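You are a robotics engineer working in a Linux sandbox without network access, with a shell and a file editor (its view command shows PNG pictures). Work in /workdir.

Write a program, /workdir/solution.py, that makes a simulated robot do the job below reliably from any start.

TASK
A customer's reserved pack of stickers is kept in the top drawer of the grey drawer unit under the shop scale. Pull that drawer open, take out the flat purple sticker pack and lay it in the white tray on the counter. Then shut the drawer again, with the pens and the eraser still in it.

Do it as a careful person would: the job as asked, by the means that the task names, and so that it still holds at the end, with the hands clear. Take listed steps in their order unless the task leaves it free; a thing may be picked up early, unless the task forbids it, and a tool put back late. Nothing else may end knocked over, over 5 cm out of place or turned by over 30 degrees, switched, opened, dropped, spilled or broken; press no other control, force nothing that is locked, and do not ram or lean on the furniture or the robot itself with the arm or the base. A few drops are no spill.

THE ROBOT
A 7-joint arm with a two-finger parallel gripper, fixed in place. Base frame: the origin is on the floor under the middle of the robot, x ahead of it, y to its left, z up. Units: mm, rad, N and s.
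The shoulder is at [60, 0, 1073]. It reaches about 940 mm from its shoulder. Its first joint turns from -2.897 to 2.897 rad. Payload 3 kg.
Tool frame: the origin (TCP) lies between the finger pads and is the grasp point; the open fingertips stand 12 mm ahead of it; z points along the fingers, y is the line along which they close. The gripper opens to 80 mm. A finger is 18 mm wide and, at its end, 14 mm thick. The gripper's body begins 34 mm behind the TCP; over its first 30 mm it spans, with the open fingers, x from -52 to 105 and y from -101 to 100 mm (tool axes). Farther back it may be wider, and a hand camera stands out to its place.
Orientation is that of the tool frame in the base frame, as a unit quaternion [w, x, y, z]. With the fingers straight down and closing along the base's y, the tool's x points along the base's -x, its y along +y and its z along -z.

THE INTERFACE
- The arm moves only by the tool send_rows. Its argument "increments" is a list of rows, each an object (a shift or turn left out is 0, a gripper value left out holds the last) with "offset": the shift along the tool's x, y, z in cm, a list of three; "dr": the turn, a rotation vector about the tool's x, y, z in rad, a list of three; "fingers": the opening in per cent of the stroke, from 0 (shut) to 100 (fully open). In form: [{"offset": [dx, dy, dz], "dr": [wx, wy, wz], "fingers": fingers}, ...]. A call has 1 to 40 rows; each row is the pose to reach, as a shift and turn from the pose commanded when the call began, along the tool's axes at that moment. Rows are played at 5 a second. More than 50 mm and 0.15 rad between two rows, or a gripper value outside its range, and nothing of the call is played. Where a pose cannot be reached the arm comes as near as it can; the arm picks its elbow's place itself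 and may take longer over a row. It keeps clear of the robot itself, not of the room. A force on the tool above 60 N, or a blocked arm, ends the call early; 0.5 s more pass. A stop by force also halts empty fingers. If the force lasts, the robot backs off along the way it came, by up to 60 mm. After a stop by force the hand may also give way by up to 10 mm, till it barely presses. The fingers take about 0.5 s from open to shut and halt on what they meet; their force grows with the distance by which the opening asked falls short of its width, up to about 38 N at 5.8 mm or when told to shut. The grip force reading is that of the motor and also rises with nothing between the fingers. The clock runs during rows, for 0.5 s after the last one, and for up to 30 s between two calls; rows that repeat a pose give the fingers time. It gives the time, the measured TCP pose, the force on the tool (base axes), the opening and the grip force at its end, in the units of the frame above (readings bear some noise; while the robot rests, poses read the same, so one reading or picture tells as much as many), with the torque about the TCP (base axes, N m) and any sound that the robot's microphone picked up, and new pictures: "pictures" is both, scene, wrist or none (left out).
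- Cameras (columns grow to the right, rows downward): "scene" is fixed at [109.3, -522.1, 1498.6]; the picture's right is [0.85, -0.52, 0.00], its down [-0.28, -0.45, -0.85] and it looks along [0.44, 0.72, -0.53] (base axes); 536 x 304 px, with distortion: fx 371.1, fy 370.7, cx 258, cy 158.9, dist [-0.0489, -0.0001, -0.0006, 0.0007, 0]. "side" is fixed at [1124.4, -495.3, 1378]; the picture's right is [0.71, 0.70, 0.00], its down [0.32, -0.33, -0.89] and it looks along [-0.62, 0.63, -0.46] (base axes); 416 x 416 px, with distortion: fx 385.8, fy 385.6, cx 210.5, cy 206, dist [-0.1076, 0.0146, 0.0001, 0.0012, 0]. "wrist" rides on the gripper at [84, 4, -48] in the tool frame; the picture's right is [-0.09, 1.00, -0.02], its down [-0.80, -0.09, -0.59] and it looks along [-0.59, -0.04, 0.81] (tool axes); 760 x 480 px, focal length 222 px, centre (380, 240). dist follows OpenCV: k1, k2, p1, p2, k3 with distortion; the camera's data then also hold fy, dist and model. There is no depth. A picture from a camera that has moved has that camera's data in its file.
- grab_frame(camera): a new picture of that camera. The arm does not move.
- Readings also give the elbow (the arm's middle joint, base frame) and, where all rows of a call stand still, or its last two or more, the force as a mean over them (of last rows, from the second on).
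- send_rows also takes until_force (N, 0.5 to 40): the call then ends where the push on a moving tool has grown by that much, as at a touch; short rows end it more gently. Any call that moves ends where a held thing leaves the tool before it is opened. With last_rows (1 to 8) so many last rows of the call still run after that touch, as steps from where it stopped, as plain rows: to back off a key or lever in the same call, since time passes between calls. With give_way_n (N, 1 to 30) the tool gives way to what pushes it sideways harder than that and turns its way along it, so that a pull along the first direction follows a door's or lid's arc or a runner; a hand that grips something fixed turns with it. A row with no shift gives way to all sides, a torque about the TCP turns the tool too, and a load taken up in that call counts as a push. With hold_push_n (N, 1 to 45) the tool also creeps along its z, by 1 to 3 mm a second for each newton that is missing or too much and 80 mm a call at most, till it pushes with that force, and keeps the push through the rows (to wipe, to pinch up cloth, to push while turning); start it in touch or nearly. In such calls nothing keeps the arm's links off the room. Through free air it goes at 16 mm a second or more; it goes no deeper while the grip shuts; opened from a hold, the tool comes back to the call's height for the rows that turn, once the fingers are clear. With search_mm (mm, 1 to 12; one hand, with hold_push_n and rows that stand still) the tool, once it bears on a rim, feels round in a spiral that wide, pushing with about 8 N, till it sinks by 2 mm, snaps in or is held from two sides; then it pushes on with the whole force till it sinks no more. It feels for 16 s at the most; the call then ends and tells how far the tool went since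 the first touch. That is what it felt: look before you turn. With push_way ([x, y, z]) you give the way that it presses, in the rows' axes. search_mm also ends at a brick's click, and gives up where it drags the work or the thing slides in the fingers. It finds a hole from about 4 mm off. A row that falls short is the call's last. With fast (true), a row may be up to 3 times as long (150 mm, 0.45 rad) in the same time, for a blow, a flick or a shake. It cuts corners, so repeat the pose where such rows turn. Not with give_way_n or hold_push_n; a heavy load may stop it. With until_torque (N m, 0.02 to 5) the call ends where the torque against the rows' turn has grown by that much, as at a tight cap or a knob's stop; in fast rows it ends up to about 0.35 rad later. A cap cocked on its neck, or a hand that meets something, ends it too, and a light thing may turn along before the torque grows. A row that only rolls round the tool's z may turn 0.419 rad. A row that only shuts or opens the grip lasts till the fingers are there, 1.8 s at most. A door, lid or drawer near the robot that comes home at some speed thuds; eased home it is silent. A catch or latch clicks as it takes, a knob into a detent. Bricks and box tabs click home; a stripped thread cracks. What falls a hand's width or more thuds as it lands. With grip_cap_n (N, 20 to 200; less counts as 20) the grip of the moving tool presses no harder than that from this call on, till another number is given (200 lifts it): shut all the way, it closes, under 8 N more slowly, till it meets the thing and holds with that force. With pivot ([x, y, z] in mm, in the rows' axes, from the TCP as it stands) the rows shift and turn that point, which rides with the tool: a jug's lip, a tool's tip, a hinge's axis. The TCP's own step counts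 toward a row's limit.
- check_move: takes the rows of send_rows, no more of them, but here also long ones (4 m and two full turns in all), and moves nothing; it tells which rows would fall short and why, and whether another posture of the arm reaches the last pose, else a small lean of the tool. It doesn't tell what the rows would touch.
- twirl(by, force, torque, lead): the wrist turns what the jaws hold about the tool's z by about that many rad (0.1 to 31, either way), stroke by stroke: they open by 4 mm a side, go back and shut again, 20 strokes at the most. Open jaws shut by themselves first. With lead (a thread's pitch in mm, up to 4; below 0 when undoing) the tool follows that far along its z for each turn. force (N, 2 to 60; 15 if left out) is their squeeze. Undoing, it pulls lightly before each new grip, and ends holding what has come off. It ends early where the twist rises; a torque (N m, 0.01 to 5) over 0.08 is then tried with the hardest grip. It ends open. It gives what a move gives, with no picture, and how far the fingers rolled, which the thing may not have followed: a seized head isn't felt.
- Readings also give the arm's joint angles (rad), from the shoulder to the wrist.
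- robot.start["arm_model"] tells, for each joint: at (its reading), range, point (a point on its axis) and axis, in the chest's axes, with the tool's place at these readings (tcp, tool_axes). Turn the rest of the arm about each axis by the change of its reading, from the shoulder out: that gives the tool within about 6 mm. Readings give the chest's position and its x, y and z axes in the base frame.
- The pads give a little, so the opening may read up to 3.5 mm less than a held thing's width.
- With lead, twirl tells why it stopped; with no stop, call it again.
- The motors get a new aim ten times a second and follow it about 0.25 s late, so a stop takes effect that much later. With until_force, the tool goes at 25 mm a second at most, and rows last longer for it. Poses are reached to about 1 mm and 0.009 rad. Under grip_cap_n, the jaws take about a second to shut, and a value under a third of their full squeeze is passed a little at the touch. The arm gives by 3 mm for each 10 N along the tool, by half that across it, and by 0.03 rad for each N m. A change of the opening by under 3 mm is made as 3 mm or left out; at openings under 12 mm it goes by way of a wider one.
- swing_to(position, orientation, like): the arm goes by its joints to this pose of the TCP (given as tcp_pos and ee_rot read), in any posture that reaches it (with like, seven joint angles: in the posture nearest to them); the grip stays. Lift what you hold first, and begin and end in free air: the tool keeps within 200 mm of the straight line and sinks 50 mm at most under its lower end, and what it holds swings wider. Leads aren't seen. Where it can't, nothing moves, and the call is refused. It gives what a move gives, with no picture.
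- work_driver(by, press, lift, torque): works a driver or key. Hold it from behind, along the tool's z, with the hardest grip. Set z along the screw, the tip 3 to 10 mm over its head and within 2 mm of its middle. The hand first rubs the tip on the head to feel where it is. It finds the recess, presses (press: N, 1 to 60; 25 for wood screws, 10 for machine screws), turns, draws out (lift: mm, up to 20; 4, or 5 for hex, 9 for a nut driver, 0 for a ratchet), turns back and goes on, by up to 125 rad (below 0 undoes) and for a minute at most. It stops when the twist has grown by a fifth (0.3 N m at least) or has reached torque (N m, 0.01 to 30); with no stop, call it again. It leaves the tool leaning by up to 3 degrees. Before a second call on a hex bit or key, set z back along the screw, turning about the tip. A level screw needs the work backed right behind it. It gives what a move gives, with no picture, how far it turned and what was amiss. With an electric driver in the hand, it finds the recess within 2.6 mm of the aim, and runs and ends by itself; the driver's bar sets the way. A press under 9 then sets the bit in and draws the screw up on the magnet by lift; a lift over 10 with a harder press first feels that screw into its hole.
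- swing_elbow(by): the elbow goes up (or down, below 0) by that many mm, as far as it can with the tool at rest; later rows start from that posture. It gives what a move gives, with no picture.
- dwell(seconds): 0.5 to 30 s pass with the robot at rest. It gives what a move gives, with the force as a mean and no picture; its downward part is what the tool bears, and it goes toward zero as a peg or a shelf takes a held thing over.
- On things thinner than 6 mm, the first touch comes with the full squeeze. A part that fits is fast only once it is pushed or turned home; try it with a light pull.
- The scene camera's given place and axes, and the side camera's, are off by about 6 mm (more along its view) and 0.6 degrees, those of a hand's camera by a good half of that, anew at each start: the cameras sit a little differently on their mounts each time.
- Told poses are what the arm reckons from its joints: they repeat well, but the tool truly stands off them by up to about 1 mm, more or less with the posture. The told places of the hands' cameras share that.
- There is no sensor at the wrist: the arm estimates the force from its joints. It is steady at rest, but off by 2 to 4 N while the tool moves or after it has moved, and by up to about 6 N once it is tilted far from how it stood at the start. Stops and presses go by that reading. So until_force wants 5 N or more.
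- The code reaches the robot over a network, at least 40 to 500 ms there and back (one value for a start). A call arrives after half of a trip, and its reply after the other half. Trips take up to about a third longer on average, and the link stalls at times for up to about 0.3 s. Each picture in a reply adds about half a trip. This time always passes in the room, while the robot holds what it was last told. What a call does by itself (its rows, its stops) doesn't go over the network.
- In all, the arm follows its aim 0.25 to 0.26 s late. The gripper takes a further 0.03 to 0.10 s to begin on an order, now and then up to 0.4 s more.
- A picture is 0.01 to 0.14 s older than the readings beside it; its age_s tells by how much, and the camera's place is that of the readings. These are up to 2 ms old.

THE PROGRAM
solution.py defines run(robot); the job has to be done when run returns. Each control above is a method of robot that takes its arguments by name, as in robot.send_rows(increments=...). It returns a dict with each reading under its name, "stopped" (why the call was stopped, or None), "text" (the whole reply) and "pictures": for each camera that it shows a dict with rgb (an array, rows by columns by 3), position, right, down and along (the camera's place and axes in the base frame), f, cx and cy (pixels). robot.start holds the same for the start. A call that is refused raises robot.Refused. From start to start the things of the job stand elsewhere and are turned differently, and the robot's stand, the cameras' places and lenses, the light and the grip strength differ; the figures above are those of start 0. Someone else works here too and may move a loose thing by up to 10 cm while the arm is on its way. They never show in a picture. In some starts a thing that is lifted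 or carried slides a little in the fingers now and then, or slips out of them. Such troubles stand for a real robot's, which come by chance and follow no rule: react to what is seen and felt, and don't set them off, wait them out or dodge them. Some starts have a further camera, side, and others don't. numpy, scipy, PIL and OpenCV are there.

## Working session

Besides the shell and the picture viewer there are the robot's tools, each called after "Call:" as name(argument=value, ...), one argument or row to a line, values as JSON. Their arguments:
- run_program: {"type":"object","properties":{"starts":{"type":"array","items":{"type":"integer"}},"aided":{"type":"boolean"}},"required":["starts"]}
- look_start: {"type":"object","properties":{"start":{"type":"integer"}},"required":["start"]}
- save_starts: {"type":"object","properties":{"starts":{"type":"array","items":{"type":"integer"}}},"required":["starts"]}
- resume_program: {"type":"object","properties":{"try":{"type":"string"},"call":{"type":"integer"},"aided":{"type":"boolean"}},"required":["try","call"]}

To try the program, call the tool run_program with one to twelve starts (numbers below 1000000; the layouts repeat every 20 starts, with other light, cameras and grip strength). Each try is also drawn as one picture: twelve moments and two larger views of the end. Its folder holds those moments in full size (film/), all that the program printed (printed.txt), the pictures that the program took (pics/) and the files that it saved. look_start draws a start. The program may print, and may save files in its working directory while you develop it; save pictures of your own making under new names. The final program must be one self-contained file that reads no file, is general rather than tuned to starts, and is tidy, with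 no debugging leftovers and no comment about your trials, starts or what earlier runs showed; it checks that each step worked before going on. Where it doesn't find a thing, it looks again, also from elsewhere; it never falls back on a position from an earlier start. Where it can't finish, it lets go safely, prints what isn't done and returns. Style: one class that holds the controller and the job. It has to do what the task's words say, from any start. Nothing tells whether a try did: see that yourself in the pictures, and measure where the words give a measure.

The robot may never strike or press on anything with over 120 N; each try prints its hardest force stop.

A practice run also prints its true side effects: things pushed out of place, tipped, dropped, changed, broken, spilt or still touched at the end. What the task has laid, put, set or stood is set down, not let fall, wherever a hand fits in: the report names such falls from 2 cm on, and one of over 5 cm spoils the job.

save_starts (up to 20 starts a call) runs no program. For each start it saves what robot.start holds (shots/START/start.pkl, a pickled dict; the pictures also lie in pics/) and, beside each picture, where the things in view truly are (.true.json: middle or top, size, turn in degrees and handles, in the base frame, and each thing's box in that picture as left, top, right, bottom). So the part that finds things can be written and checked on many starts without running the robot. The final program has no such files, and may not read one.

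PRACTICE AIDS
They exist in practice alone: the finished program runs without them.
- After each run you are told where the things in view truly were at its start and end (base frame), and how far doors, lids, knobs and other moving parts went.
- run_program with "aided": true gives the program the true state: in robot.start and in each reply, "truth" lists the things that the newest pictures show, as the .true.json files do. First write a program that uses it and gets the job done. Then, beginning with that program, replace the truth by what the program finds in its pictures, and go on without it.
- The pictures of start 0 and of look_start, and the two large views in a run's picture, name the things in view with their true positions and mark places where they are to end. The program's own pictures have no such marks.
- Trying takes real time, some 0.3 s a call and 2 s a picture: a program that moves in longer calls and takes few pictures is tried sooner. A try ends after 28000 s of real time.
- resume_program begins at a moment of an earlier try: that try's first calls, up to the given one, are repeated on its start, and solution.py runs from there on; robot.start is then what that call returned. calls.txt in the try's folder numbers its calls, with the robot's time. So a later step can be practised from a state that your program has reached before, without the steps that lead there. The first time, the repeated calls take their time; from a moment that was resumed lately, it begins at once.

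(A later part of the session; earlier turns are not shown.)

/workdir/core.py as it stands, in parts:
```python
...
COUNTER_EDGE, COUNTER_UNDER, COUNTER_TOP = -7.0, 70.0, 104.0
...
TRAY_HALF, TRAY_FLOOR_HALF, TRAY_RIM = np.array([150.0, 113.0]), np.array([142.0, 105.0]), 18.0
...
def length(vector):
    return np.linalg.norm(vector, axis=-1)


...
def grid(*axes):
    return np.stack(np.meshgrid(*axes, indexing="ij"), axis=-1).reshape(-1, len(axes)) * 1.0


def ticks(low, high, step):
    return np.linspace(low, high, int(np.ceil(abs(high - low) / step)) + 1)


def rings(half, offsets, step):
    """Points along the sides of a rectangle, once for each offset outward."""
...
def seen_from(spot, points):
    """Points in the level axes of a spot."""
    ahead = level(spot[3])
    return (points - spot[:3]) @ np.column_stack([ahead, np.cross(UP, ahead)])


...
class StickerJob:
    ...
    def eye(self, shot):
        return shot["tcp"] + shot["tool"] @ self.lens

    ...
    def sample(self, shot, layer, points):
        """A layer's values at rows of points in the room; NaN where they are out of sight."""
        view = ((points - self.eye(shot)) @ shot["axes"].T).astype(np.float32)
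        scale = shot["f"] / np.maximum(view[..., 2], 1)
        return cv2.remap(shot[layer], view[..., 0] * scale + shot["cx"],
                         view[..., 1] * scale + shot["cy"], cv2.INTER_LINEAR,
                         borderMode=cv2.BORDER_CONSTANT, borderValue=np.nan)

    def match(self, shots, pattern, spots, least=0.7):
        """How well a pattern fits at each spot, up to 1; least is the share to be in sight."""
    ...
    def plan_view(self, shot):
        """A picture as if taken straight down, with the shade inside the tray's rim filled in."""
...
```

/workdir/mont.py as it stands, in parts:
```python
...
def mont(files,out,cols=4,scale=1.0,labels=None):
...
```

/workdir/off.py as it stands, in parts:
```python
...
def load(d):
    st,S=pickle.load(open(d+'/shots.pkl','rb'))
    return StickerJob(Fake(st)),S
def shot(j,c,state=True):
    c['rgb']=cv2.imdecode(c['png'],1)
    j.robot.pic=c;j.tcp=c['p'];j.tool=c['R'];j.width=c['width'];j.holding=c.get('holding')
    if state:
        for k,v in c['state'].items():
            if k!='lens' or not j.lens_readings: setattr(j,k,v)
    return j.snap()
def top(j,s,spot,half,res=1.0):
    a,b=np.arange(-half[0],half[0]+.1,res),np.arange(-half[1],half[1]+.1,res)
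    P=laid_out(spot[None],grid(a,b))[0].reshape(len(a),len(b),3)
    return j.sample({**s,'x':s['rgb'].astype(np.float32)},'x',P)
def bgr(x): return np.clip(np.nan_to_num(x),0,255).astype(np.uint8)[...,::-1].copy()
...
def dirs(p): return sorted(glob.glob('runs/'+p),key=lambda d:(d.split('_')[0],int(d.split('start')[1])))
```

```bash
cd /workdir && sed -n 800,1200p core.py; cat dev.py mk.sh ev.py lg.sh off.py
```

```text
    def open_drawer(self):
        self.slide_drawer("handle", self.free_travel())
        if self.opening < 170:
            raise RuntimeError("the drawer did not come out far enough")

    def open_further(self):
        """Draw the drawer out by its panel, where the handle comes too near the robot."""
        goal = self.free_travel()
        return goal > self.opening + 15 and self.slide_drawer("panel", goal)

    def shut_drawer(self):
        for _ in range(3):
            if self.opening > 230 and self.plan_slide("handle", 0.0)[0] > 0:
                self.slide_drawer("panel", 200.0)
            self.slide_drawer("handle", 0.0)
            if self.recheck_drawer() and self.opening < 10:
                return
        raise RuntimeError("the drawer still stands open")

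    # ------------------------------------------------------------------ the pack

    def has_pack(self):
        return abs(self.width - 2 * PACK_HALF[1] + 1) < 7

    def in_drawer(self, point):
        return self.to_unit(point)[2] < COUNTER_UNDER

    def tray_margin(self, spots):
        """How far packs at these spots keep inside the edge of the tray's floor."""
        corners = seen_from(self.tray, laid_out(spots, grid([-1, 1], [-1, 1]) * PACK_HALF))
        return (TRAY_FLOOR_HALF - np.abs(corners)).min(axis=(1, 2))

    def overhang(self, tcp, heading):
        """How far a hand reaches past the tray and the counter's edge, among the other goods."""
        tips = laid_out(np.c_[tcp, heading], np.array([[-self.lens[0] - 22, 0], [56, 0],
                                                       [0, 101], [0, -101]]))
        past_tray = (np.abs(seen_from(self.tray, tips)) - TRAY_FLOOR_HALF - 8).max(axis=2)
        return np.minimum(past_tray, -70 - self.to_unit(tips)[..., 0]).max(axis=1).clip(0)

    def plan_placing(self, lead, tilt, twist):
        """Where in the tray to lay a pack whose middle is lead ahead of the TCP.

        Gives the TCP's spot and a cost, which is infinite where nothing is in reach.
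        """
        places = laid_out(self.tray[None], grid(ticks(-105, 105, 15), ticks(-70, 70, 10)))[0]
        headings = self.tray[3] + np.arange(24) * np.pi / 12
        spots = np.c_[np.repeat(places, len(headings), axis=0), np.tile(headings, len(places))]
        margin = self.tray_margin(spots)
        spots, margin = spots[margin > 4], margin[margin > 4]
        heading = spots[:, 3]
        tcp = spots[:, :3] - lead * level(heading)
        cost = (60 * np.exp(-margin / 18) + 0.5 * self.overhang(tcp, heading)
                + 1.5 * np.abs(self.twist(tcp, heading) - twist))
        cost[~self.within_reach(tcp, heading, tilt, 45) | (self.to_unit(tcp)[:, 0] > -15)] = np.inf
        return np.r_[tcp[cost.argmin()], heading[cost.argmin()]], cost.min()

    def plan_grasp(self, pack, shots=()):
        """The best grasp across the pack's thick part, as (TCP's spot, lead, tilt), or None."""
        along, flip, tilt = grid(ticks(-48, 24, 8), [0, np.pi], ticks(-0.36, 0.24, 0.12)).T
        heading = pack[3] + flip
        tcp = pack[:3] + np.outer(along, level(pack[3])) + UP * (FINGERTIP - PACK_THICK / 2 + 1)
        lead = -along * np.cos(flip)
        gap = np.minimum.reduce([self.hand_gap(tcp + UP * rise, downward(heading, tilt), self.opening)
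                                 for rise in (0, 30, 60, 90)])
        cost = 0.004 * (along + 8) ** 2 + 25 * np.abs(tilt) + 60 * np.exp(-gap.clip(0) / 8)
        if not self.in_drawer(pack[:3]):
            cost += 0.5 * self.overhang(tcp, heading)
        for miss in self.misses:
            cost += 60 * np.exp(-length(tcp - miss) / 20)
        for shot, side in itertools.product(shots, (-1, 1)):
            beds = laid_out(np.c_[tcp - 6 * UP, heading], grid(ticks(-14, 14, 4), side * ticks(38, 58, 4)))
            for layer in ("light", "red"):
                clutter = np.nan_to_num(np.ptp(self.sample(shot, layer, beds), axis=1))
                cost += 60 * np.clip(clutter - 0.15, 0, 0.4)
        cost[(gap < 5) | ~self.within_reach(tcp, heading, tilt, HOVER)] = np.inf
        best, best_cost = None, np.inf
        for i in np.argsort(cost):
            if cost[i] >= best_cost:
                break
            placing = self.plan_placing(lead[i], tilt[i], self.twist(tcp[i], heading[i]))[1]
            if cost[i] + placing < best_cost:
                best, best_cost = (np.r_[tcp[i], heading[i]], lead[i], tilt[i]), cost[i] + placing
        return best

    def hover_over(self, spot, tilt):
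        """Bring the downward hand over a spot, clear of the drawer's walls."""
        tcp, tool = spot[:3] + HOVER * UP, downward(spot[3], tilt)
        if length(tcp - self.tcp) < 30 and length(rotvec(tool @ self.tool.T)) < 0.15:
            self.glide(tcp, tool, until_force=12)
        elif not self.travel(self.postures(tcp, tool)):
            raise RuntimeError("the hand cannot get over the sticker pack")

    def lift_clear(self):
        """Lift the empty hand straight out of the drawer or the tray."""
        if self.in_drawer(self.tcp):
            self.glide(np.r_[self.tcp[:2], self.home[2] + COUNTER_TOP], until_force=15)
        else:
            self.glide(self.tcp + 35 * UP, step=10)
            self.rise_to(self.home[2] + COUNTER_TOP + HOVER + 25)

    def nudge(self, pack):
        """Slide a pack that the hand cannot straddle towards the open middle of the drawer."""
        way = (self.from_unit([(self.opening + BOX_FRONT) / 2, 0, 0]) - pack[:3]) * (1, 1, 0)
        way *= min(1.0, 45 / length(way))
        along, heading, tilt = grid(ticks(-52, 30, 10), np.arange(24) * np.pi / 12,
                                    ticks(-0.36, 0.24, 0.12)).T
        tcp = pack[:3] + np.outer(along, level(pack[3])) + UP * (FINGERTIP + PACK_THICK / 2)
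        gap = np.minimum.reduce([self.hand_gap(tcp + shift, downward(heading, tilt), self.opening)
                                 for shift in (0, 40 * UP, 80 * UP, way, way + 60 * UP)])
        cost = 0.2 * np.abs(along + 10) + 25 * np.abs(tilt) + 60 * np.exp(-gap.clip(0) / 10)
        cost[(gap < 6) | ~self.within_reach(tcp, heading, tilt, HOVER)] = np.inf
        i = cost.argmin()
        if np.isinf(cost[i]) or not self.in_drawer(pack[:3]) or length(way) < 15:
            raise RuntimeError("no grasp takes the sticker pack from where it lies to the tray")
        self.hover_over(np.r_[tcp[i], heading[i]], tilt[i])
        self.set_fingers(0)
        self.glide(tcp[i] - 6 * UP, until_force=6)
        if abs(self.tcp[2] - tcp[i, 2]) < 5:
            self.glide(self.tcp + way, hold_push_n=6, push_way=(-UP @ self.tool).tolist())
        self.lift_clear()
        self.set_fingers(80)

    def aim(self, pack):
        """Hover over the pack until two looks agree; gives its spot and the grasp, or None."""
        shots = []
        for _ in range(4):
            grasp = self.plan_grasp(pack, shots)
            if grasp is None:
                deep = self.in_drawer(pack[:3]) and self.to_unit(pack[:3])[0] < 130
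                if not (deep and self.open_further()):
                    self.nudge(pack)
                return None
            spot, lead, tilt = grasp
            self.hover_over(spot, tilt)
            before, looked = pack, bool(shots)
            shots = [self.snap()]
            pack, score = self.pack_in(shots, around(before))
            if score < 0.45:
                return None
            if looked and length(pack[:3] - before[:3]) < 5 and np.cos(pack[3] - before[3]) > 0.998:
                return pack, (spot + np.r_[pack[:3] - before[:3], 0], lead, tilt)
        return None

    def pick(self, pack):
        """Take the pack from where it was seen; gives (lead, tilt), or None to look again."""
        aimed = self.aim(pack)
        if aimed is None:
            return None
        pack, (spot, lead, tilt) = aimed
        self.glide(spot[:3] + 30 * UP, downward(spot[3], tilt), until_force=8)
        seen, score = self.refine([self.snap()], PACK, [pack], (4, 4, 0, 0.04), least=0.4)[0]
        if score > 0.3 and length(seen[:3] - pack[:3]) < 14:
            self.glide(spot[:3] - 12 * UP, step=2, until_force=5)
            if self.tcp[2] < spot[2] + 7 + 4 * len(self.misses):
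                self.glide(self.tcp + 1.5 * UP)
                self.set_fingers(0, grip_cap_n=22)
                if self.has_pack():
                    self.holding = "pack"
                    return lead, tilt
                self.set_fingers(80)
        self.misses.append(spot[:3])
        self.lift_clear()
        return None

    def carry(self, places, heading, tilt):
        """Carry the pack through places while turning to a heading; tells if it is still held."""
        corners = np.array([self.tcp, *places])
        run = np.r_[0, np.cumsum(length(np.diff(corners, axis=0)) + 1e-6)]
        start = heading_of(np.cross(self.tool[:, 1], UP))
        bearings = np.unwrap(heading_of(corners - self.shoulder))
        turn = (bearings[-1] - bearings[0]
                + self.twist(corners[-1], heading) - self.twist(self.tcp, start))
        count = int(max(run[-1] / 18, abs(turn) / 0.085)) + 2
        poses = [(np.array([np.interp(part * run[-1], run, axis) for axis in corners.T]),
                  downward(start + turn * part, tilt))
                 for part in (1 - np.cos(np.arange(1, count + 1) * np.pi / count)) / 2]
        stopped = self.follow(poses)
        if stopped:
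            self.read(self.robot.dwell(seconds=0.5))
        if self.has_pack() and length(self.tcp - corners[-1]) > 12:
            raise RuntimeError("the arm was held up while carrying the sticker pack")
        return self.has_pack()

    def track_tray(self):
        """Find a shifted tray from low over it, rolling the hand to see past the held pack."""
        tcp, tool = self.tcp, self.tool
        rolls = np.clip([-0.8, 0.8, 0.0], self.joint_low[6] + 0.1 - self.joints[6],
                        self.joint_high[6] - 0.1 - self.joints[6])
        shots = []
        for roll in rolls:
            self.glide(tcp + 25 * UP, rotation(roll * tool[:, 2]) @ tool)
            shots.append(self.snap())
        self.glide(tcp, tool)
        self.refit_tray(shots, self.tray, least=0.2, need=0.55)

    def bring_over_tray(self, lead, tilt):
        """Carry the pack low over drawer and counter to the tray; tells if it is still held."""
        height = self.tray[2] + 42
        from_drawer = self.in_drawer(self.tcp)
        self.glide(np.r_[self.tcp[:2], height], step=12)
        if not self.has_pack():
            return False
        if self.tcp[2] < height - 8:
            raise RuntimeError("the sticker pack could not be lifted")
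        twist = self.twist(self.tcp, heading_of(np.cross(self.tool[:, 1], UP)))
        spot, cost = self.plan_placing(lead, tilt, twist)
        if np.isinf(cost):
            raise RuntimeError("the tray is out of reach")
        places = [spot[:3]]
        side = self.to_unit(spot[:3])[1]
        if from_drawer and abs(side) > BOX_HALF:
            places[:0] = self.from_unit([[-5, np.sign(side) * (BOX_HALF - 80), 0],
                                         [-60, np.sign(side) * BOX_HALF, 0]])
        return self.carry([np.r_[place[:2], height] for place in places], spot[3], tilt)

    def place(self, lead, tilt):
        """Set the held pack down on the tray's floor; tells whether it got there."""
        floor = self.tray[2] - TRAY_RIM + FINGERTIP
        if not self.bring_over_tray(lead, tilt):
            return False
        above = self.tcp
        if self.match([self.plan_view(self.snap())], TRAY, self.tray[None], least=0.08)[0] > 0.45:
            self.glide(np.r_[above[:2], floor - 10], step=3, until_force=5)
        if self.has_pack() and self.tcp[2] > floor + 12:
            self.glide(above, step=12)
            self.track_tray()
            if self.bring_over_tray(lead, tilt):
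                self.glide(np.r_[self.tcp[:2], floor - 10], step=3, until_force=8)
        return self.has_pack()

    def pack_in_tray(self):
        """Look whether the pack lies wholly on the tray's floor."""
        for aside in (0.0, -0.15, 0.15):
            shots = self.look_down(self.tray[:3], 300, aside)
            if self.refit_tray(shots, self.tray):
                pack, score = self.pack_in(shots, around(self.tray - (0, 0, TRAY_RIM / 2, 0)))
                if score > 0.55:
                    return self.tray_margin(pack[None])[0] > -3
        return False

    def move_pack(self):
        """Get the pack into the tray, taking it up again until it has been set down there."""
        for _ in range(12):
            pack = self.find_pack()
            if pack is None:
                if self.open_further():
                    continue
                raise RuntimeError("the sticker pack was not found")
            grip = self.pick(pack)
            if grip is not None:
                set_down = self.place(*grip)
                self.let_go()
                if set_down and self.pack_in_tray():
                    return
        raise RuntimeError("the sticker pack kept getting away")

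    # ------------------------------------------------------------------ the job

    def survey(self):
        self.set_fingers(80)
        self.find_tray(self.find_unit())

    def attempt(self, step, what):
        """Run a step; where it fails, let go and say so."""
        try:
            step()
            return True
        except (RuntimeError, self.robot.Refused) as trouble:
            print(f"Not done: {what} ({trouble}).")
            if self.holding == "pack" and self.has_pack():
                self.glide(np.r_[self.tcp[:2], self.home[2] + BOX_FLOOR], until_force=6)
            self.let_go()
            return False

    def run(self):
        if self.attempt(self.survey, "the whole job"):
            if self.attempt(self.open_drawer, "opening the drawer and moving the sticker pack"):
                self.attempt(self.move_pack, "laying the sticker pack in the tray")
            self.attempt(self.shut_drawer, "shutting the drawer")


def run(robot):
    StickerJob(robot).run()


# ---------------- development logging (not part of the final program)
import pickle as _pickle, time as _time, traceback as _tb
np.set_printoptions(precision=2, suppress=True, linewidth=220)
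_LOG = []
_SHOTS = []
def _log(*a): _LOG.append(" ".join(str(x) for x in a))
def _short(x):
    if isinstance(x, np.ndarray): return str(x) if x.size <= 9 and x.ndim == 1 else "arr%s" % (x.shape,)
    if isinstance(x, dict): return "shot"
    if isinstance(x, (list, tuple)): return "[" + ",".join(_short(y) for y in x[:4]) + "]"
    if isinstance(x, (float, np.floating)): return "%.2f" % x
    return str(x)[:40]
class _Proxy:
    def __init__(s, r):
        s.r = r; s.start = r.start; s.Refused = r.Refused; s.n = 0; s.truth = {}; s.depth = 0; s.keep(r.start); s.stack = []
    def keep(s, rep):
        for t in rep.get("truth") or []: s.truth.setdefault(t["name"], {}).update(t)
    def __getattr__(s, name):
        f = getattr(s.r, name)
        def g(**k):
            s.n += 1
            o = {a: b for a, b in k.items() if a not in ("increments", "position", "orientation", "like", "camera")}
            try: rep = f(**k)
            except s.Refused as e:
                _log("  " * s.depth + "#%d" % s.n, name, "REFUSED", str(e)[:300]); raise
            s.keep(rep)
            if "tcp_pos" in rep:
                j = s.job; p = np.array(rep["tcp_pos"]); q = np.array(rep["joint angles"])
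                snd = [l for l in rep["text"].split("\n") if "sound" in l.lower() or "heard" in l.lower()]
                _log("  " * s.depth + "#%d" % s.n, name, len(k.get("increments", [])) or "", o or "", "t=%.0f" % rep["clock"],
                     "u" if j.home is not None else "b", (j.to_unit(p) if j.home is not None else p).round(1), "w", rep["width"], "F", rep["wrist_force"], "q", q,
                     "dq %.2f" % np.abs(q - k["like"]).max() if "like" in k else "", "STOP " + str(rep["stopped"])[:200] if rep["stopped"] else "", *snd)
            return rep
        return g
def _wrap(name):
    f = getattr(StickerJob, name)
    def g(self, *a, **k):
        r = self.robot; at = len(_LOG); _log("  " * r.depth + name + "(" + ",".join(_short(x) for x in a) + ")"); r.depth += 1; r.stack.append(name); t = _time.process_time()
        try: res = f(self, *a, **k)
        finally: r.depth -= 1; r.stack.pop()
        if name == "refine": _LOG[at] = "  " * r.depth + "search " + a[1][0] + " " + " ".join("%.2f" % x[1] for x in res[:3]) + (" moved %s" % seen_from(a[2][0], res[0][0][:3]).round(1) if len(a[2]) == 1 else ""); return res
        if name == "route": _LOG[at] = "  " * r.depth + "route %s" % (res and len(res)); return res
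        txt = " -> " + _short(res) + " (%.1fs)" % (_time.process_time() - t) + _check(self, name, res)
        if len(_LOG) == at + 1: _LOG[at] += txt
        else: _log("  " * r.depth + name + txt)
        return res
    setattr(StickerJob, name, g)
def _check(j, name, res):
    T = j.robot.truth; o = ""
    if name in ("update_opening", "place_unit", "slide_drawer", "shift_drawer"): o += " opening %.1f" % j.opening
    try:
        if name in ("place_unit", "update_opening"):
            D = T["top supply unit drawer"]; h = np.array(D["handles"][0]); a = (h - D["centre"]) * (1, 1, 0); a /= length(a)
            o += " TRUE now %.1f home %s yaw %.1f" % (D["now"], j.to_unit(h - a * D["now"]).round(1), np.degrees(j.axes[1] @ a))
        if name == "pack_in" and res[0] is not None:
            res = res[0]; o += " u%s" % j.to_unit(res[:3]).round()
            P = T["sticker pack"]; o += " ERR %s dz %.0f yaw %.1f" % (seen_from(np.r_[P["centre"], np.radians(P["yaw"] + 90)], res[:3]).round(1), res[2] - P["centre"][2], (np.degrees(res[3]) - P["yaw"] + 90) % 360 - 180)
        if name == "refit_tray" and res:
            P = T["weighing tray"]; o += " ERR %s yaw %.1f" % ((j.tray[:2] - P["top"][:2]).round(1), (np.degrees(j.tray[3]) - P["yaw"] + 90) % 180 - 90)
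    except KeyError: pass
    return o
for _n in ("look look_down top_handle place_unit find_unit update_opening tray_in refit_tray find_tray pack_in find_pack plan_slide take_hold shift_drawer let_go "
           "recheck_drawer slide_drawer push_home open_further shut_drawer plan_grasp nudge pick carry place track_tray route refine aim pack_in_tray").split():
    if hasattr(StickerJob, _n): _wrap(_n)
_snap = StickerJob.snap
def _snap2(self):
    import copy
    s = _snap(self); r = self.robot
    c = {k: s[k] for k in ("position", "right", "down", "along", "f", "cx", "cy")}
    c.update(png=cv2.imencode(".png", s["rgb"])[1], p=self.tcp, R=self.tool, width=self.width, holding=self.holding, truth=copy.deepcopy(r.truth), tag="/".join(r.stack), n=r.n, q=self.joints,
             state=copy.deepcopy({k: getattr(self, k) for k in ("home", "axes", "opening", "tray", "lens")}))
    _SHOTS.append(c)
    _log("  " * r.depth + "#%d snap %d" % (r.n, len(_SHOTS) - 1), "lens", self.lens, "tray %.2f" % self.match([self.plan_view(s)], TRAY, self.tray[None], least=0.08)[0] if self.holding == "pack" else "")
    return s
StickerJob.snap = _snap2
def run(robot):
    r = _Proxy(robot); j = r.job = StickerJob(r)
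    try:
        HOOK(j)
        j.run()
    except Exception:
        _log(_tb.format_exc()); print(_tb.format_exc()[-700:])
    open("log.txt", "w").write("\n".join(_LOG) + "\n")
    _pickle.dump((robot.start, _SHOTS), open("shots.pkl", "wb"))
def HOOK(j): pass
#!/bin/sh
cat core.py dev.py $1 > solution.py
# one compact event line per run
import sys,re,glob
def dirs(p): return sorted(glob.glob('runs/'+p),key=lambda d:(d.split('_')[0],int(d.split('start')[1])))
for d in dirs(sys.argv[1]):
    o=[]
    for l in open(d+'/log.txt'):
        l=l.strip()
        m=re.match(r'pack_in.* -> \[.*,(-?[\d.]+)\] \(',l)
        if m:
            u=re.search(r' u\[(.*?)\]',l);o.append('p'+m[1][-3:]+('@'+','.join(x.rstrip('.') for x in u[1].split()) if u and o and o[-1][0] in 'FV' and float(m[1])>0.55 else ''))
        elif l.startswith('find_pack('):o.append('F')
        elif l.startswith('aim('):o.append('A')
        elif l.startswith('pack_in_tray('):o.append('V')
        elif l.startswith('refine purple') and 'moved' in l:o.append('low'+re.sub(r'\s+',' ',l[14:]).replace(' moved ',''))
        elif l.startswith('refine glint'):o.append('g'+l.split()[2][1:])
        elif "'grip_cap_n': 22" in l:o.append('w'+re.search(r' w (\S+)',l)[1])
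        elif l.startswith('pick ->'):o.append(l.split()[2])
        elif 'left the tool' in l:o.append('SLIP'+re.sub(r'\s+',' ',re.search(r' u (\[.*?\])',l)[1]))
        elif ' snap ' in l and ' tray ' in l:o.append('t'+l.split()[-1])
        elif re.match(r'(track_tray|nudge|open_further)\(',l):o.append(l.split('(')[0].upper())
        elif l.startswith('take_hold -> False'):o.append('MISSHOLD')
        elif 'REFUSED' in l:o.append('REFUSED')
        elif l.startswith('route None'):o.append('noroute')
        elif l.startswith('recheck_drawer -> False'):o.append('NOHANDLE')
        elif l.startswith('refit_tray -> False'):o.append('notray')
        elif l.startswith('push_home ->'):o.append('home')
        elif l.startswith('HOOK'):o.append(l)
        elif 'STOP' in l and 'as much as was asked' not in l:o.append('STOP:'+l.split('STOP')[1][:70])
        if re.search('sound|heard',l,re.I):o.append('SND:'+l[-40:])
    print(d[5:],' '.join(o),open(d+'/printed.txt').read().strip()[-200:])
#!/bin/sh
# lg.sh dir from to
sed -n "/$2/,/$3/p" runs/$1/log.txt | grep -v -e 'route' -e 'look(' -e 'look ->' -e 'look_down ->' -e swing_to -e 'pack_in(' -e 'refit_tray(' | sed -e 's/ q \[[^]]*\]//' -e 's/: the force on the tool changed.*/ force/' -e 's/lens \[[^]]*\]//' -e 's/send_rows/rows/' -e 's/([0-9.]*s)//' -e 's/  */ /g' | cut -c1-${4:-190}
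# offline harness: replay stored pictures through the perception code
import pickle,numpy as np,time,glob,cv2,sys
from core import *
import core
from geo import frame
from mont import mont
np.set_printoptions(precision=2,suppress=True,linewidth=200)
class Fake:
    class Refused(Exception):pass
    def __init__(s,start): s.start=start
    def grab_frame(s,camera): return {'pictures':{'wrist':s.pic}}
def load(d):
    st,S=pickle.load(open(d+'/shots.pkl','rb'))
    return StickerJob(Fake(st)),S
def shot(j,c,state=True):
    c['rgb']=cv2.imdecode(c['png'],1)
    j.robot.pic=c;j.tcp=c['p'];j.tool=c['R'];j.width=c['width'];j.holding=c.get('holding')
    if state:
        for k,v in c['state'].items():
            if k!='lens' or not j.lens_readings: setattr(j,k,v)
    return j.snap()
def top(j,s,spot,half,res=1.0):
    a,b=np.arange(-half[0],half[0]+.1,res),np.arange(-half[1],half[1]+.1,res)
    P=laid_out(spot[None],grid(a,b))[0].reshape(len(a),len(b),3)
    return j.sample({**s,'x':s['rgb'].astype(np.float32)},'x',P)
def bgr(x): return np.clip(np.nan_to_num(x),0,255).astype(np.uint8)[...,::-1].copy()
def packspot(c):
    P=c['truth']['sticker pack'];return np.r_[P['centre'],np.radians(P['yaw']+90)]
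def dirs(p): return sorted(glob.glob('runs/'+p),key=lambda d:(d.split('_')[0],int(d.split('start')[1])))
```

```bash
cd /workdir && sed -i "s/'refine purple'/'search purple'/; s/'refine glint'/'search glint'/" ev.py && ls runs | tr '\n' ' ' && python ev.py '009*' && cat t8.py mont.py
```

```text
002_start13 003_start0 004_start1 004_start10 004_start4 004_start5 004_start7 004_start9 005_start5 006_start0 007_start1 007_start10 007_start2 007_start3 007_start4 007_start5 007_start6 007_start7 007_start8 007_start9 008_start11 008_start12 008_start13 008_start14 008_start15 008_start16 008_start17 008_start18 008_start19 009_start1 009_start12 009_start13 009_start16 009_start19 009_start7 009_start1 g.61 g.90 F p.63@293,74,-29 A p.86 p.85 low0.87[0.3 0.5] w58.5 [-48.00,-0.36] SLIP[272.5 114.7 165. ] SND:pose is now the measured one heard: thud F p.64@302,70,-29 A p.88 p.86 low0.85[ 0.3 -0.6] w58.9 [-48.00,-0.24] SLIP[263.1 96.6 163.7] SND:pose is now the measured one heard: thud F p.64@294,56,-29 A p.73 p.90 p.91 low0.90[ 1.1 -0.1] w58.5 [-48.00,0.00] t-0.20 V p.75@-168,-546,113 SND:s far along as the tool got heard: click home 
009_start7 g.51 g.86 F p.86@221,-117,-29 A p.89 p.88 low0.86[ 0.2 -0.4] w59.0 [-8.00,0.00] t0.61 V p.68@-112,-427,113 SND:s far along as the tool got heard: click home 
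009_start12 g.58 g.90 F p.74@257,-18,-29 A p.90 p.90 low0.84[-0.3 -0.4] w58.9 [-24.00,0.00] SLIP[234.4 -15.5 86.5] F p.69@262,-12,-29 A p.90 p.90 low0.83[-0.2 -0.3] w58.9 [-32.00,0.00] t0.39 V p.72@-111,-358,112 SND:s far along as the tool got heard: click home 
009_start13 g.73 g.90 F p.75@161,-30,-29 A p.87 p.89 low0.82[-4. 0.4] w59.0 [16.00,0.00] t0.52 V p.65@-125,-357,112 SND:s far along as the tool got heard: click home 
009_start16 g.70 g.90 F p.49 p.30 p.38 p.73 A p.84 p.83 low0.73[-1.1 -0.7] w58.7 [-16.00,0.00] SLIP[ 28.4 -139.1 162.1] SND:pose is now the measured one heard: thud F p.81@69,-101,-29 A p.85 p.86 low0.68[-2. 0.3] w58.7 [16.00,0.00] SLIP[ -33.5 -212. 162.5] F p.89@151,-177,-29 A NUDGE None F p.87@162,-133,-29 A p.94 p.93 low0.74[0.9 1. ] w58.7 [-16.00,0.00] t0.81 V p.65@-154,-467,112 SND:s far along as the tool got heard: click home 
009_start19 g.39 g.84 F p.68@251,96,-29 A p.67 p.91 p.92 low0.82[1.5 0.8] w58.8 [-24.00,0.00] SLIP[233.6 104.4 45.7] F p.61@247,91,-29 A p.63 p.93 p.92 low0.81[ 0.9 -0.3] w58.8 [-24.00,0.00] SLIP[135.1 -13.5 165.2] SND:pose is now the measured one heard: thud F p.68@179,19,-29 A p.92 p.92 low0.83[ 1. -0.1] w58.8 [-8.00,0.00] t0.20 TRACK_TRAY t0.16 t0.63 t0.43 V p.75@-140,-229,114 F p.16 p.71 A p.74 p.74 low0.74[-1.7 -0.8] w59.8 [0.00,0.00] t0.29 TRACK_TRAY t0.24 t0.68 t0.56 V p.77@-155,-291,114 SND:s far along as the tool got heard: click home 
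from off import *
ims=[]
j,S=load('runs/009_start19')
ks=[k for k,c in enumerate(S) if c['holding']=='pack'][:4]
for k in ks:
    c=S[k];s=shot(j,c);v=j.plan_view(s);T=c['truth']['weighing tray'];T=np.r_[T['top'][:2],j.tray[2],np.radians(T['yaw'])]
    print(j.match([v],TRAY,np.array([j.tray,T]),0.08))
    im=cv2.cvtColor(np.clip(np.nan_to_num(np.exp(v['light']))*1.4,0,255).astype(np.uint8),8)[300:500,300:500];im=cv2.resize(im,None,fx=2,fy=2)
    for p in laid_out(T[None],rings(TRAY_HALF,[0],16))[0]-j.eye(s): cv2.circle(im,(int(200+p[1]/1.25),int(200+p[0]/1.25)),1,(0,0,255),-1)
    ims.append((cv2.resize(bgr(c['rgb']),(400,253)),im))
mont([np.vstack(x) for x in ims],'v/p.png',4)
import sys,cv2,numpy as np
def mont(files,out,cols=4,scale=1.0,labels=None):
    ims=[cv2.imread(f) if isinstance(f,str) else f for f in files]
    ims=[cv2.resize(i,None,fx=scale,fy=scale,interpolation=cv2.INTER_AREA if scale<1 else cv2.INTER_CUBIC) for i in ims]
    H=max(i.shape[0] for i in ims);W=max(i.shape[1] for i in ims)
    rows=(len(ims)+cols-1)//cols
    M=np.zeros((rows*H,cols*W,3),np.uint8)
    for k,i in enumerate(ims):
        r,c=divmod(k,cols)
        M[r*H:r*H+i.shape[0],c*W:c*W+i.shape[1]]=i
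        cv2.putText(M,str(labels[k] if labels else k),(c*W+4,r*H+18),0,0.6,(0,255,255),2)
    cv2.imwrite(out,M)
```

```bash
cd /workdir && cat > t9.py <<'E'
from off import *
ims=[];lab=[]
for d in dirs('00[789]*'):
    j,S=load(d)
    ks=[k for k,c in enumerate(S) if c.get('holding')=='pack' or (c.get('holding') is None and 55<c['width']<62)][:1]
    for k in ks:
        c=S[k];c['rgb']=cv2.imdecode(c['png'],1)
        ims.append(cv2.resize(bgr(c['rgb']),(380,240)));lab.append(d[5:])
print(len(ims))
mont(ims[-16:],'v/p.png',4,labels=lab[-16:])
E
python t9.py
```

```text
23
```

View /workdir/v/p.png

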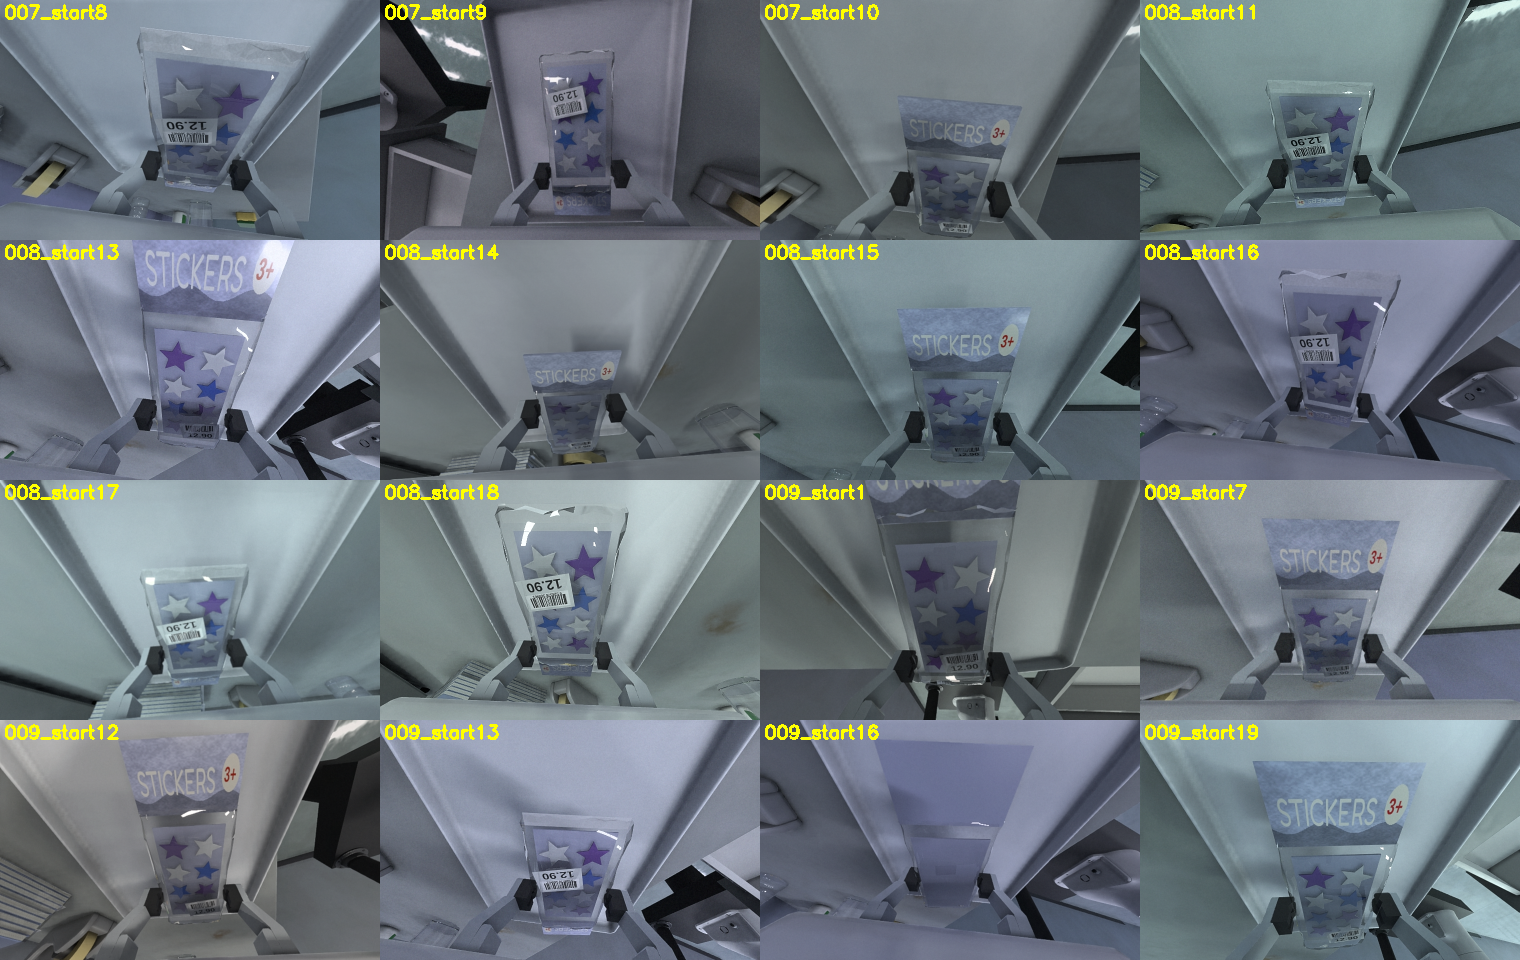

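```bash
cd /workdir && cat > t9.py <<'E'
from off import *
ims=[];lab=[]
for d in dirs('00[89]*'):
    j,S=load(d)
    ks=[k for k,c in enumerate(S) if c.get('holding')=='pack' or (c.get('holding') is None and 55<c['width']<62)][:1]
    for k in ks:
        c=S[k]
        for c0 in S[:4]: shot(j,c0)
        c['holding']=None
        s=shot(j,c)
        T=c['truth']['weighing tray'];sz=T['size'];T=np.r_[T['top'][:2],j.home[2]+122,np.radians(T['yaw'])]
        im=top(j,s,T,(190,170),1.0)
        ims.append(bgr(im*1.2));lab.append(d[5:])
        print(d,sz,(j.tcp[2]-T[2]).round())
mont(ims[-15:],'v/p.png',5,labels=lab[-15:])
E
python t9.py
```

```text
runs/008_start11 [300.0, 225.0, 18.0] 46.0
runs/008_start13 [300.0, 225.0, 18.0] 40.0
runs/008_start14 [300.0, 225.0, 18.0] 45.0
runs/008_start15 [300.0, 225.0, 18.0] 41.0
runs/008_start16 [300.0, 225.0, 18.0] 42.0
runs/008_start17 [300.0, 225.0, 18.0] 42.0
runs/008_start18 [300.0, 225.0, 18.0] 45.0
runs/009_start1 [300.0, 225.0, 18.0] 42.0
runs/009_start7 [300.0, 225.0, 18.0] 41.0
runs/009_start12 [300.0, 225.0, 18.0] 39.0
runs/009_start13 [300.0, 225.0, 18.0] 41.0
runs/009_start16 [300.0, 225.0, 18.0] 40.0
runs/009_start19 [300.0, 225.0, 18.0] 44.0
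```

View /workdir/v/p.png

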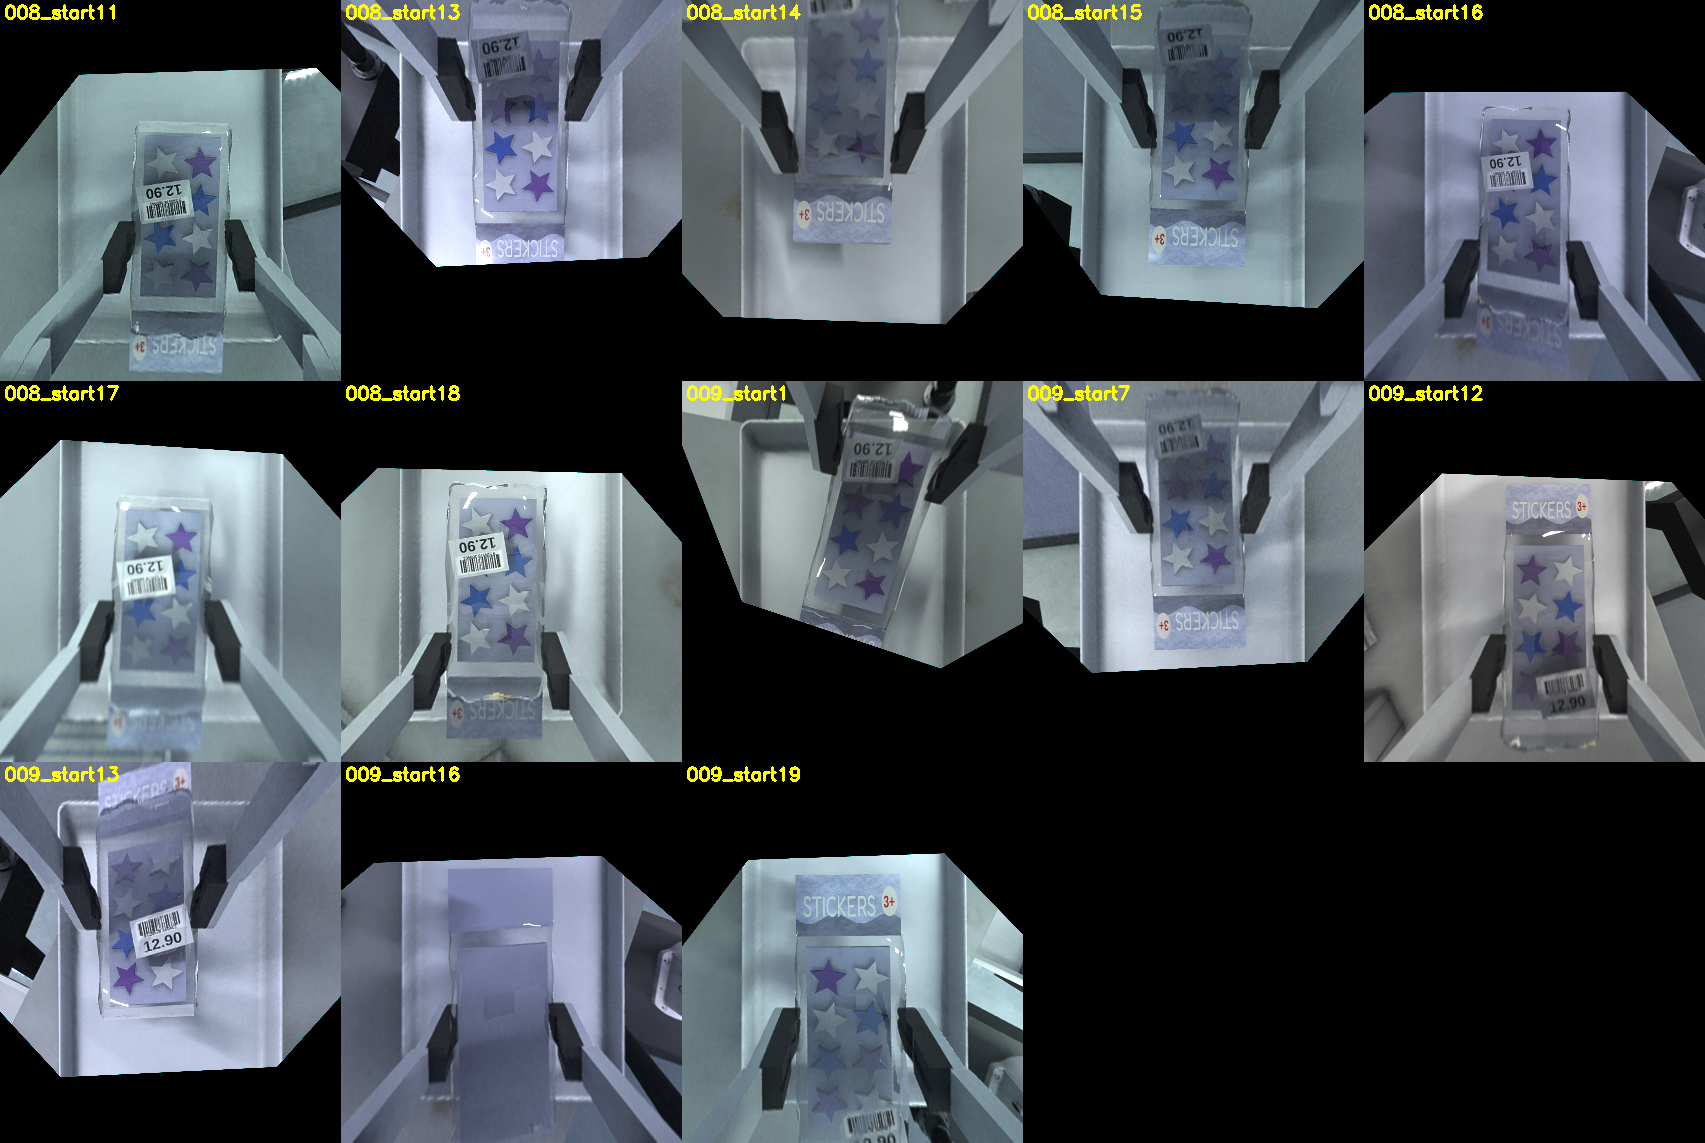

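```bash
cd /workdir && cat > t10.py <<'E'
from off import *
import itertools
ims=[];lab=[]
data=[]
for d in dirs('00[6789]*'):
    j,S=load(d)
    ks=[k for k,c in enumerate(S) if c.get('holding')=='pack' or (c.get('holding') is None and 55<c['width']<62)]
    if '009_start19' not in d: ks=ks[:1]
    for c0 in S[:4]: shot(j,c0)
    for k in ks:
        c=S[k]
        c['holding']='pack'
        s=shot(j,c)
        T=c['truth']['weighing tray'];T=np.r_[T['top'][:2],j.tray[2],np.radians(T['yaw'])]
        height = j.eye(s)[2] - j.home[2] - COUNTER_TOP - TRAY_RIM
        steps = np.arange(-400, 401) * 2.5
        points = (j.eye(s) + grid(steps, steps, [-height])).reshape(801,801,3)
        g=j.sample(s,'glint',points)
        v=j.plan_view(s)
        v['glint']=np.where(np.isnan(g),np.nan,cv2.dilate(np.nan_to_num(g),np.ones((5,5))))
        out=[]
        for RIM in [("glint", rings(TRAY_HALF, [-1], 8), rings(TRAY_HALF, [-28], 8), 0.05),("glint", rings(TRAY_HALF, [-1], 8), rings(TRAY_HALF, [-28], 8), 0.03)]:
            sh=ticks(-105,105,7)
            spots=j.tray+grid(sh,sh,[0],ticks(-0.6,0.6,0.06))
            sc=j.match([v],RIM,spots,0.25)
            far=(length(spots[:,:2]-T[:2])>30)
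            b=sc.argmax();f=np.where(far,sc,-1).argmax()
            out.append('old %.2f best %.2f %s far %.2f %s q99 %.2f'%(j.match([v],RIM,j.tray[None],0.25)[0],sc[b],seen_from(T,spots[b,:3]).round(),sc[f],seen_from(T,spots[f,:3]).round(),np.quantile(sc[far],0.99)))
        print(d[5:],k,' | '.join(out))
        ims.append(cv2.cvtColor(cv2.resize(np.clip(np.nan_to_num(v['glint'],nan=0.02)*2500,0,255).astype(np.uint8)[300:500,300:500],None,fx=1.5,fy=1.5),8));lab.append(d[5:])
mont(ims[-24:],'v/p.png',6,labels=lab[-24:])
E
python t10.py
```

```text
006_start0 10 old 1.00 best 1.00 [42.  5.] far 1.00 [42.  5.] q99 0.72 | old 1.00 best 1.00 [42.  5.] far 1.00 [42.  5.] q99 0.73
007_start1 10 old 1.00 best 1.00 [-21.   2.] far 1.00 [-64.   2.] q99 0.44 | old 1.00 best 1.00 [-21.   2.] far 1.00 [-64.   2.] q99 0.46
007_start2 10 old 1.00 best 1.00 [-43.  -3.] far 1.00 [-43.  -3.] q99 0.68 | old 1.00 best 1.00 [-79.  -3.] far 1.00 [-79.  -3.] q99 0.70
007_start3 10 old 0.60 best 0.69 [62.  9.] far 0.69 [62.  9.] q99 0.50 | old 0.62 best 0.70 [62.  9.] far 0.70 [62.  9.] q99 0.54
007_start4 10 old 0.32 best 0.51 [-39.  -0.] far 0.51 [-39.  -0.] q99 0.33 | old 0.35 best 0.52 [-41.   9.] far 0.52 [-41.   9.] q99 0.34
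007_start5 10 old 1.00 best 1.00 [70.  2.] far 1.00 [70.  2.] q99 0.65 | old 1.00 best 1.00 [70.  2.] far 1.00 [70.  2.] q99 0.65
007_start6 13 old 1.00 best 1.00 [-54.   7.] far 1.00 [-54.   7.] q99 0.66 | old 1.00 best 1.00 [-54.   7.] far 1.00 [-54.   7.] q99 0.66
007_start7 10 old 1.00 best 1.00 [56. -3.] far 1.00 [56. -3.] q99 0.65 | old 1.00 best 1.00 [56. -3.] far 1.00 [56. -3.] q99 0.69
007_start8 10 old 0.68 best 0.78 [-108.  -84.] far 0.78 [-108.  -84.] q99 0.52 | old 0.68 best 0.79 [-108.  -84.] far 0.79 [-108.  -84.] q99 0.54
007_start9 10 old 0.98 best 1.00 [42.  1.] far 1.00 [42.  1.] q99 0.59 | old 0.98 best 1.00 [42.  1.] far 1.00 [42.  1.] q99 0.62
007_start10 10 old 0.68 best 0.91 [-10.  -9.] far 0.89 [35. -5.] q99 0.55 | old 0.68 best 0.95 [-10.  -9.] far 0.94 [-29. -14.] q99 0.58
008_start11 10 old 1.00 best 1.00 [32.  2.] far 1.00 [32.  2.] q99 0.69 | old 1.00 best 1.00 [32.  2.] far 1.00 [32.  2.] q99 0.74
008_start13 21 old 1.00 best 1.00 [-82.  -5.] far 1.00 [-82.  -5.] q99 0.76 | old 1.00 best 1.00 [-82.  -5.] far 1.00 [-82.  -5.] q99 0.76
008_start14 10 old 1.00 best 1.00 [103.   5.] far 1.00 [103.   5.] q99 0.57 | old 1.00 best 1.00 [103.   5.] far 1.00 [103.   5.] q99 0.57
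008_start15 10 old 0.92 best 1.00 [64. -7.] far 1.00 [64. -7.] q99 0.64 | old 0.96 best 1.00 [-13.  -3.] far 1.00 [36. -5.] q99 0.67
008_start16 37 old 1.00 best 1.00 [44.  0.] far 1.00 [44.  0.] q99 0.59 | old 1.00 best 1.00 [44.  0.] far 1.00 [44.  0.] q99 0.60
008_start17 14 old 1.00 best 1.00 [-93.   4.] far 1.00 [-93.   4.] q99 0.65 | old 1.00 best 1.00 [-93.   4.] far 1.00 [-93.   4.] q99 0.67
008_start18 10 old 0.82 best 1.00 [-29.  -1.] far 0.99 [-36.  -1.] q99 0.43 | old 0.83 best 1.00 [-36.  -1.] far 1.00 [-36.  -1.] q99 0.42
009_start1 20 old 1.00 best 1.00 [-7.  3.] far 0.90 [85.  0.] q99 0.63 | old 1.00 best 1.00 [-7.  3.] far 0.91 [85.  0.] q99 0.68
009_start7 11 old 1.00 best 1.00 [79. -6.] far 1.00 [79. -6.] q99 0.77 | old 1.00 best 1.00 [ 94. -11.] far 1.00 [ 94. -11.] q99 0.84
009_start12 15 old 1.00 best 1.00 [44.  4.] far 1.00 [44.  4.] q99 0.79 | old 1.00 best 1.00 [44.  4.] far 1.00 [44.  4.] q99 0.82
009_start13 11 old 0.68 best 0.86 [63. -9.] far 0.86 [63. -9.] q99 0.53 | old 0.68 best 0.90 [63. -9.] far 0.90 [63. -9.] q99 0.58
009_start16 23 old 1.00 best 1.00 [53.  7.] far 1.00 [53.  7.] q99 0.78 | old 1.00 best 1.00 [53.  7.] far 1.00 [53.  7.] q99 0.80
009_start19 21 old 1.00 best 1.00 [66. -1.] far 1.00 [66. -1.] q99 0.74 | old 1.00 best 1.00 [66. -1.] far 1.00 [66. -1.] q99 0.75
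009_start19 22 old 0.98 best 1.00 [-3.  4.] far 0.63 [20. 32.] q99 0.42 | old 0.97 best 1.00 [-3.  4.] far 0.70 [20. 32.] q99 0.44
009_start19 23 old 0.91 best 0.99 [ 0. 10.] far 0.74 [  9. -34.] q99 0.61 | old 0.94 best 1.00 [ 3. 16.] far 0.79 [-8. 39.] q99 0.63
009_start19 24 old 0.00 best 0.47 [139.  47.] far 0.47 [139.  47.] q99 0.21 | old 0.00 best 0.49 [-53. 118.] far 0.49 [-53. 118.] q99 0.24
009_start19 31 old 0.97 best 1.00 [34.  8.] far 1.00 [34.  8.] q99 0.68 | old 0.96 best 1.00 [40.  5.] far 1.00 [40.  5.] q99 0.68
009_start19 32 old 0.90 best 0.98 [2. 9.] far 0.56 [-17. -28.] q99 0.36 | old 0.90 best 0.99 [2. 9.] far 0.58 [-24. -41.] q99 0.38
009_start19 33 old 0.97 best 1.00 [9. 6.] far 0.87 [  1. -38.] q99 0.64 | old 0.99 best 1.00 [9. 6.] far 0.90 [ 11. -35.] q99 0.66
009_start19 34 old 0.00 best 0.37 [129.  53.] far 0.37 [129.  53.] q99 0.22 | old 0.00 best 0.46 [-52. 101.] far 0.46 [-52. 101.] q99 0.26
```

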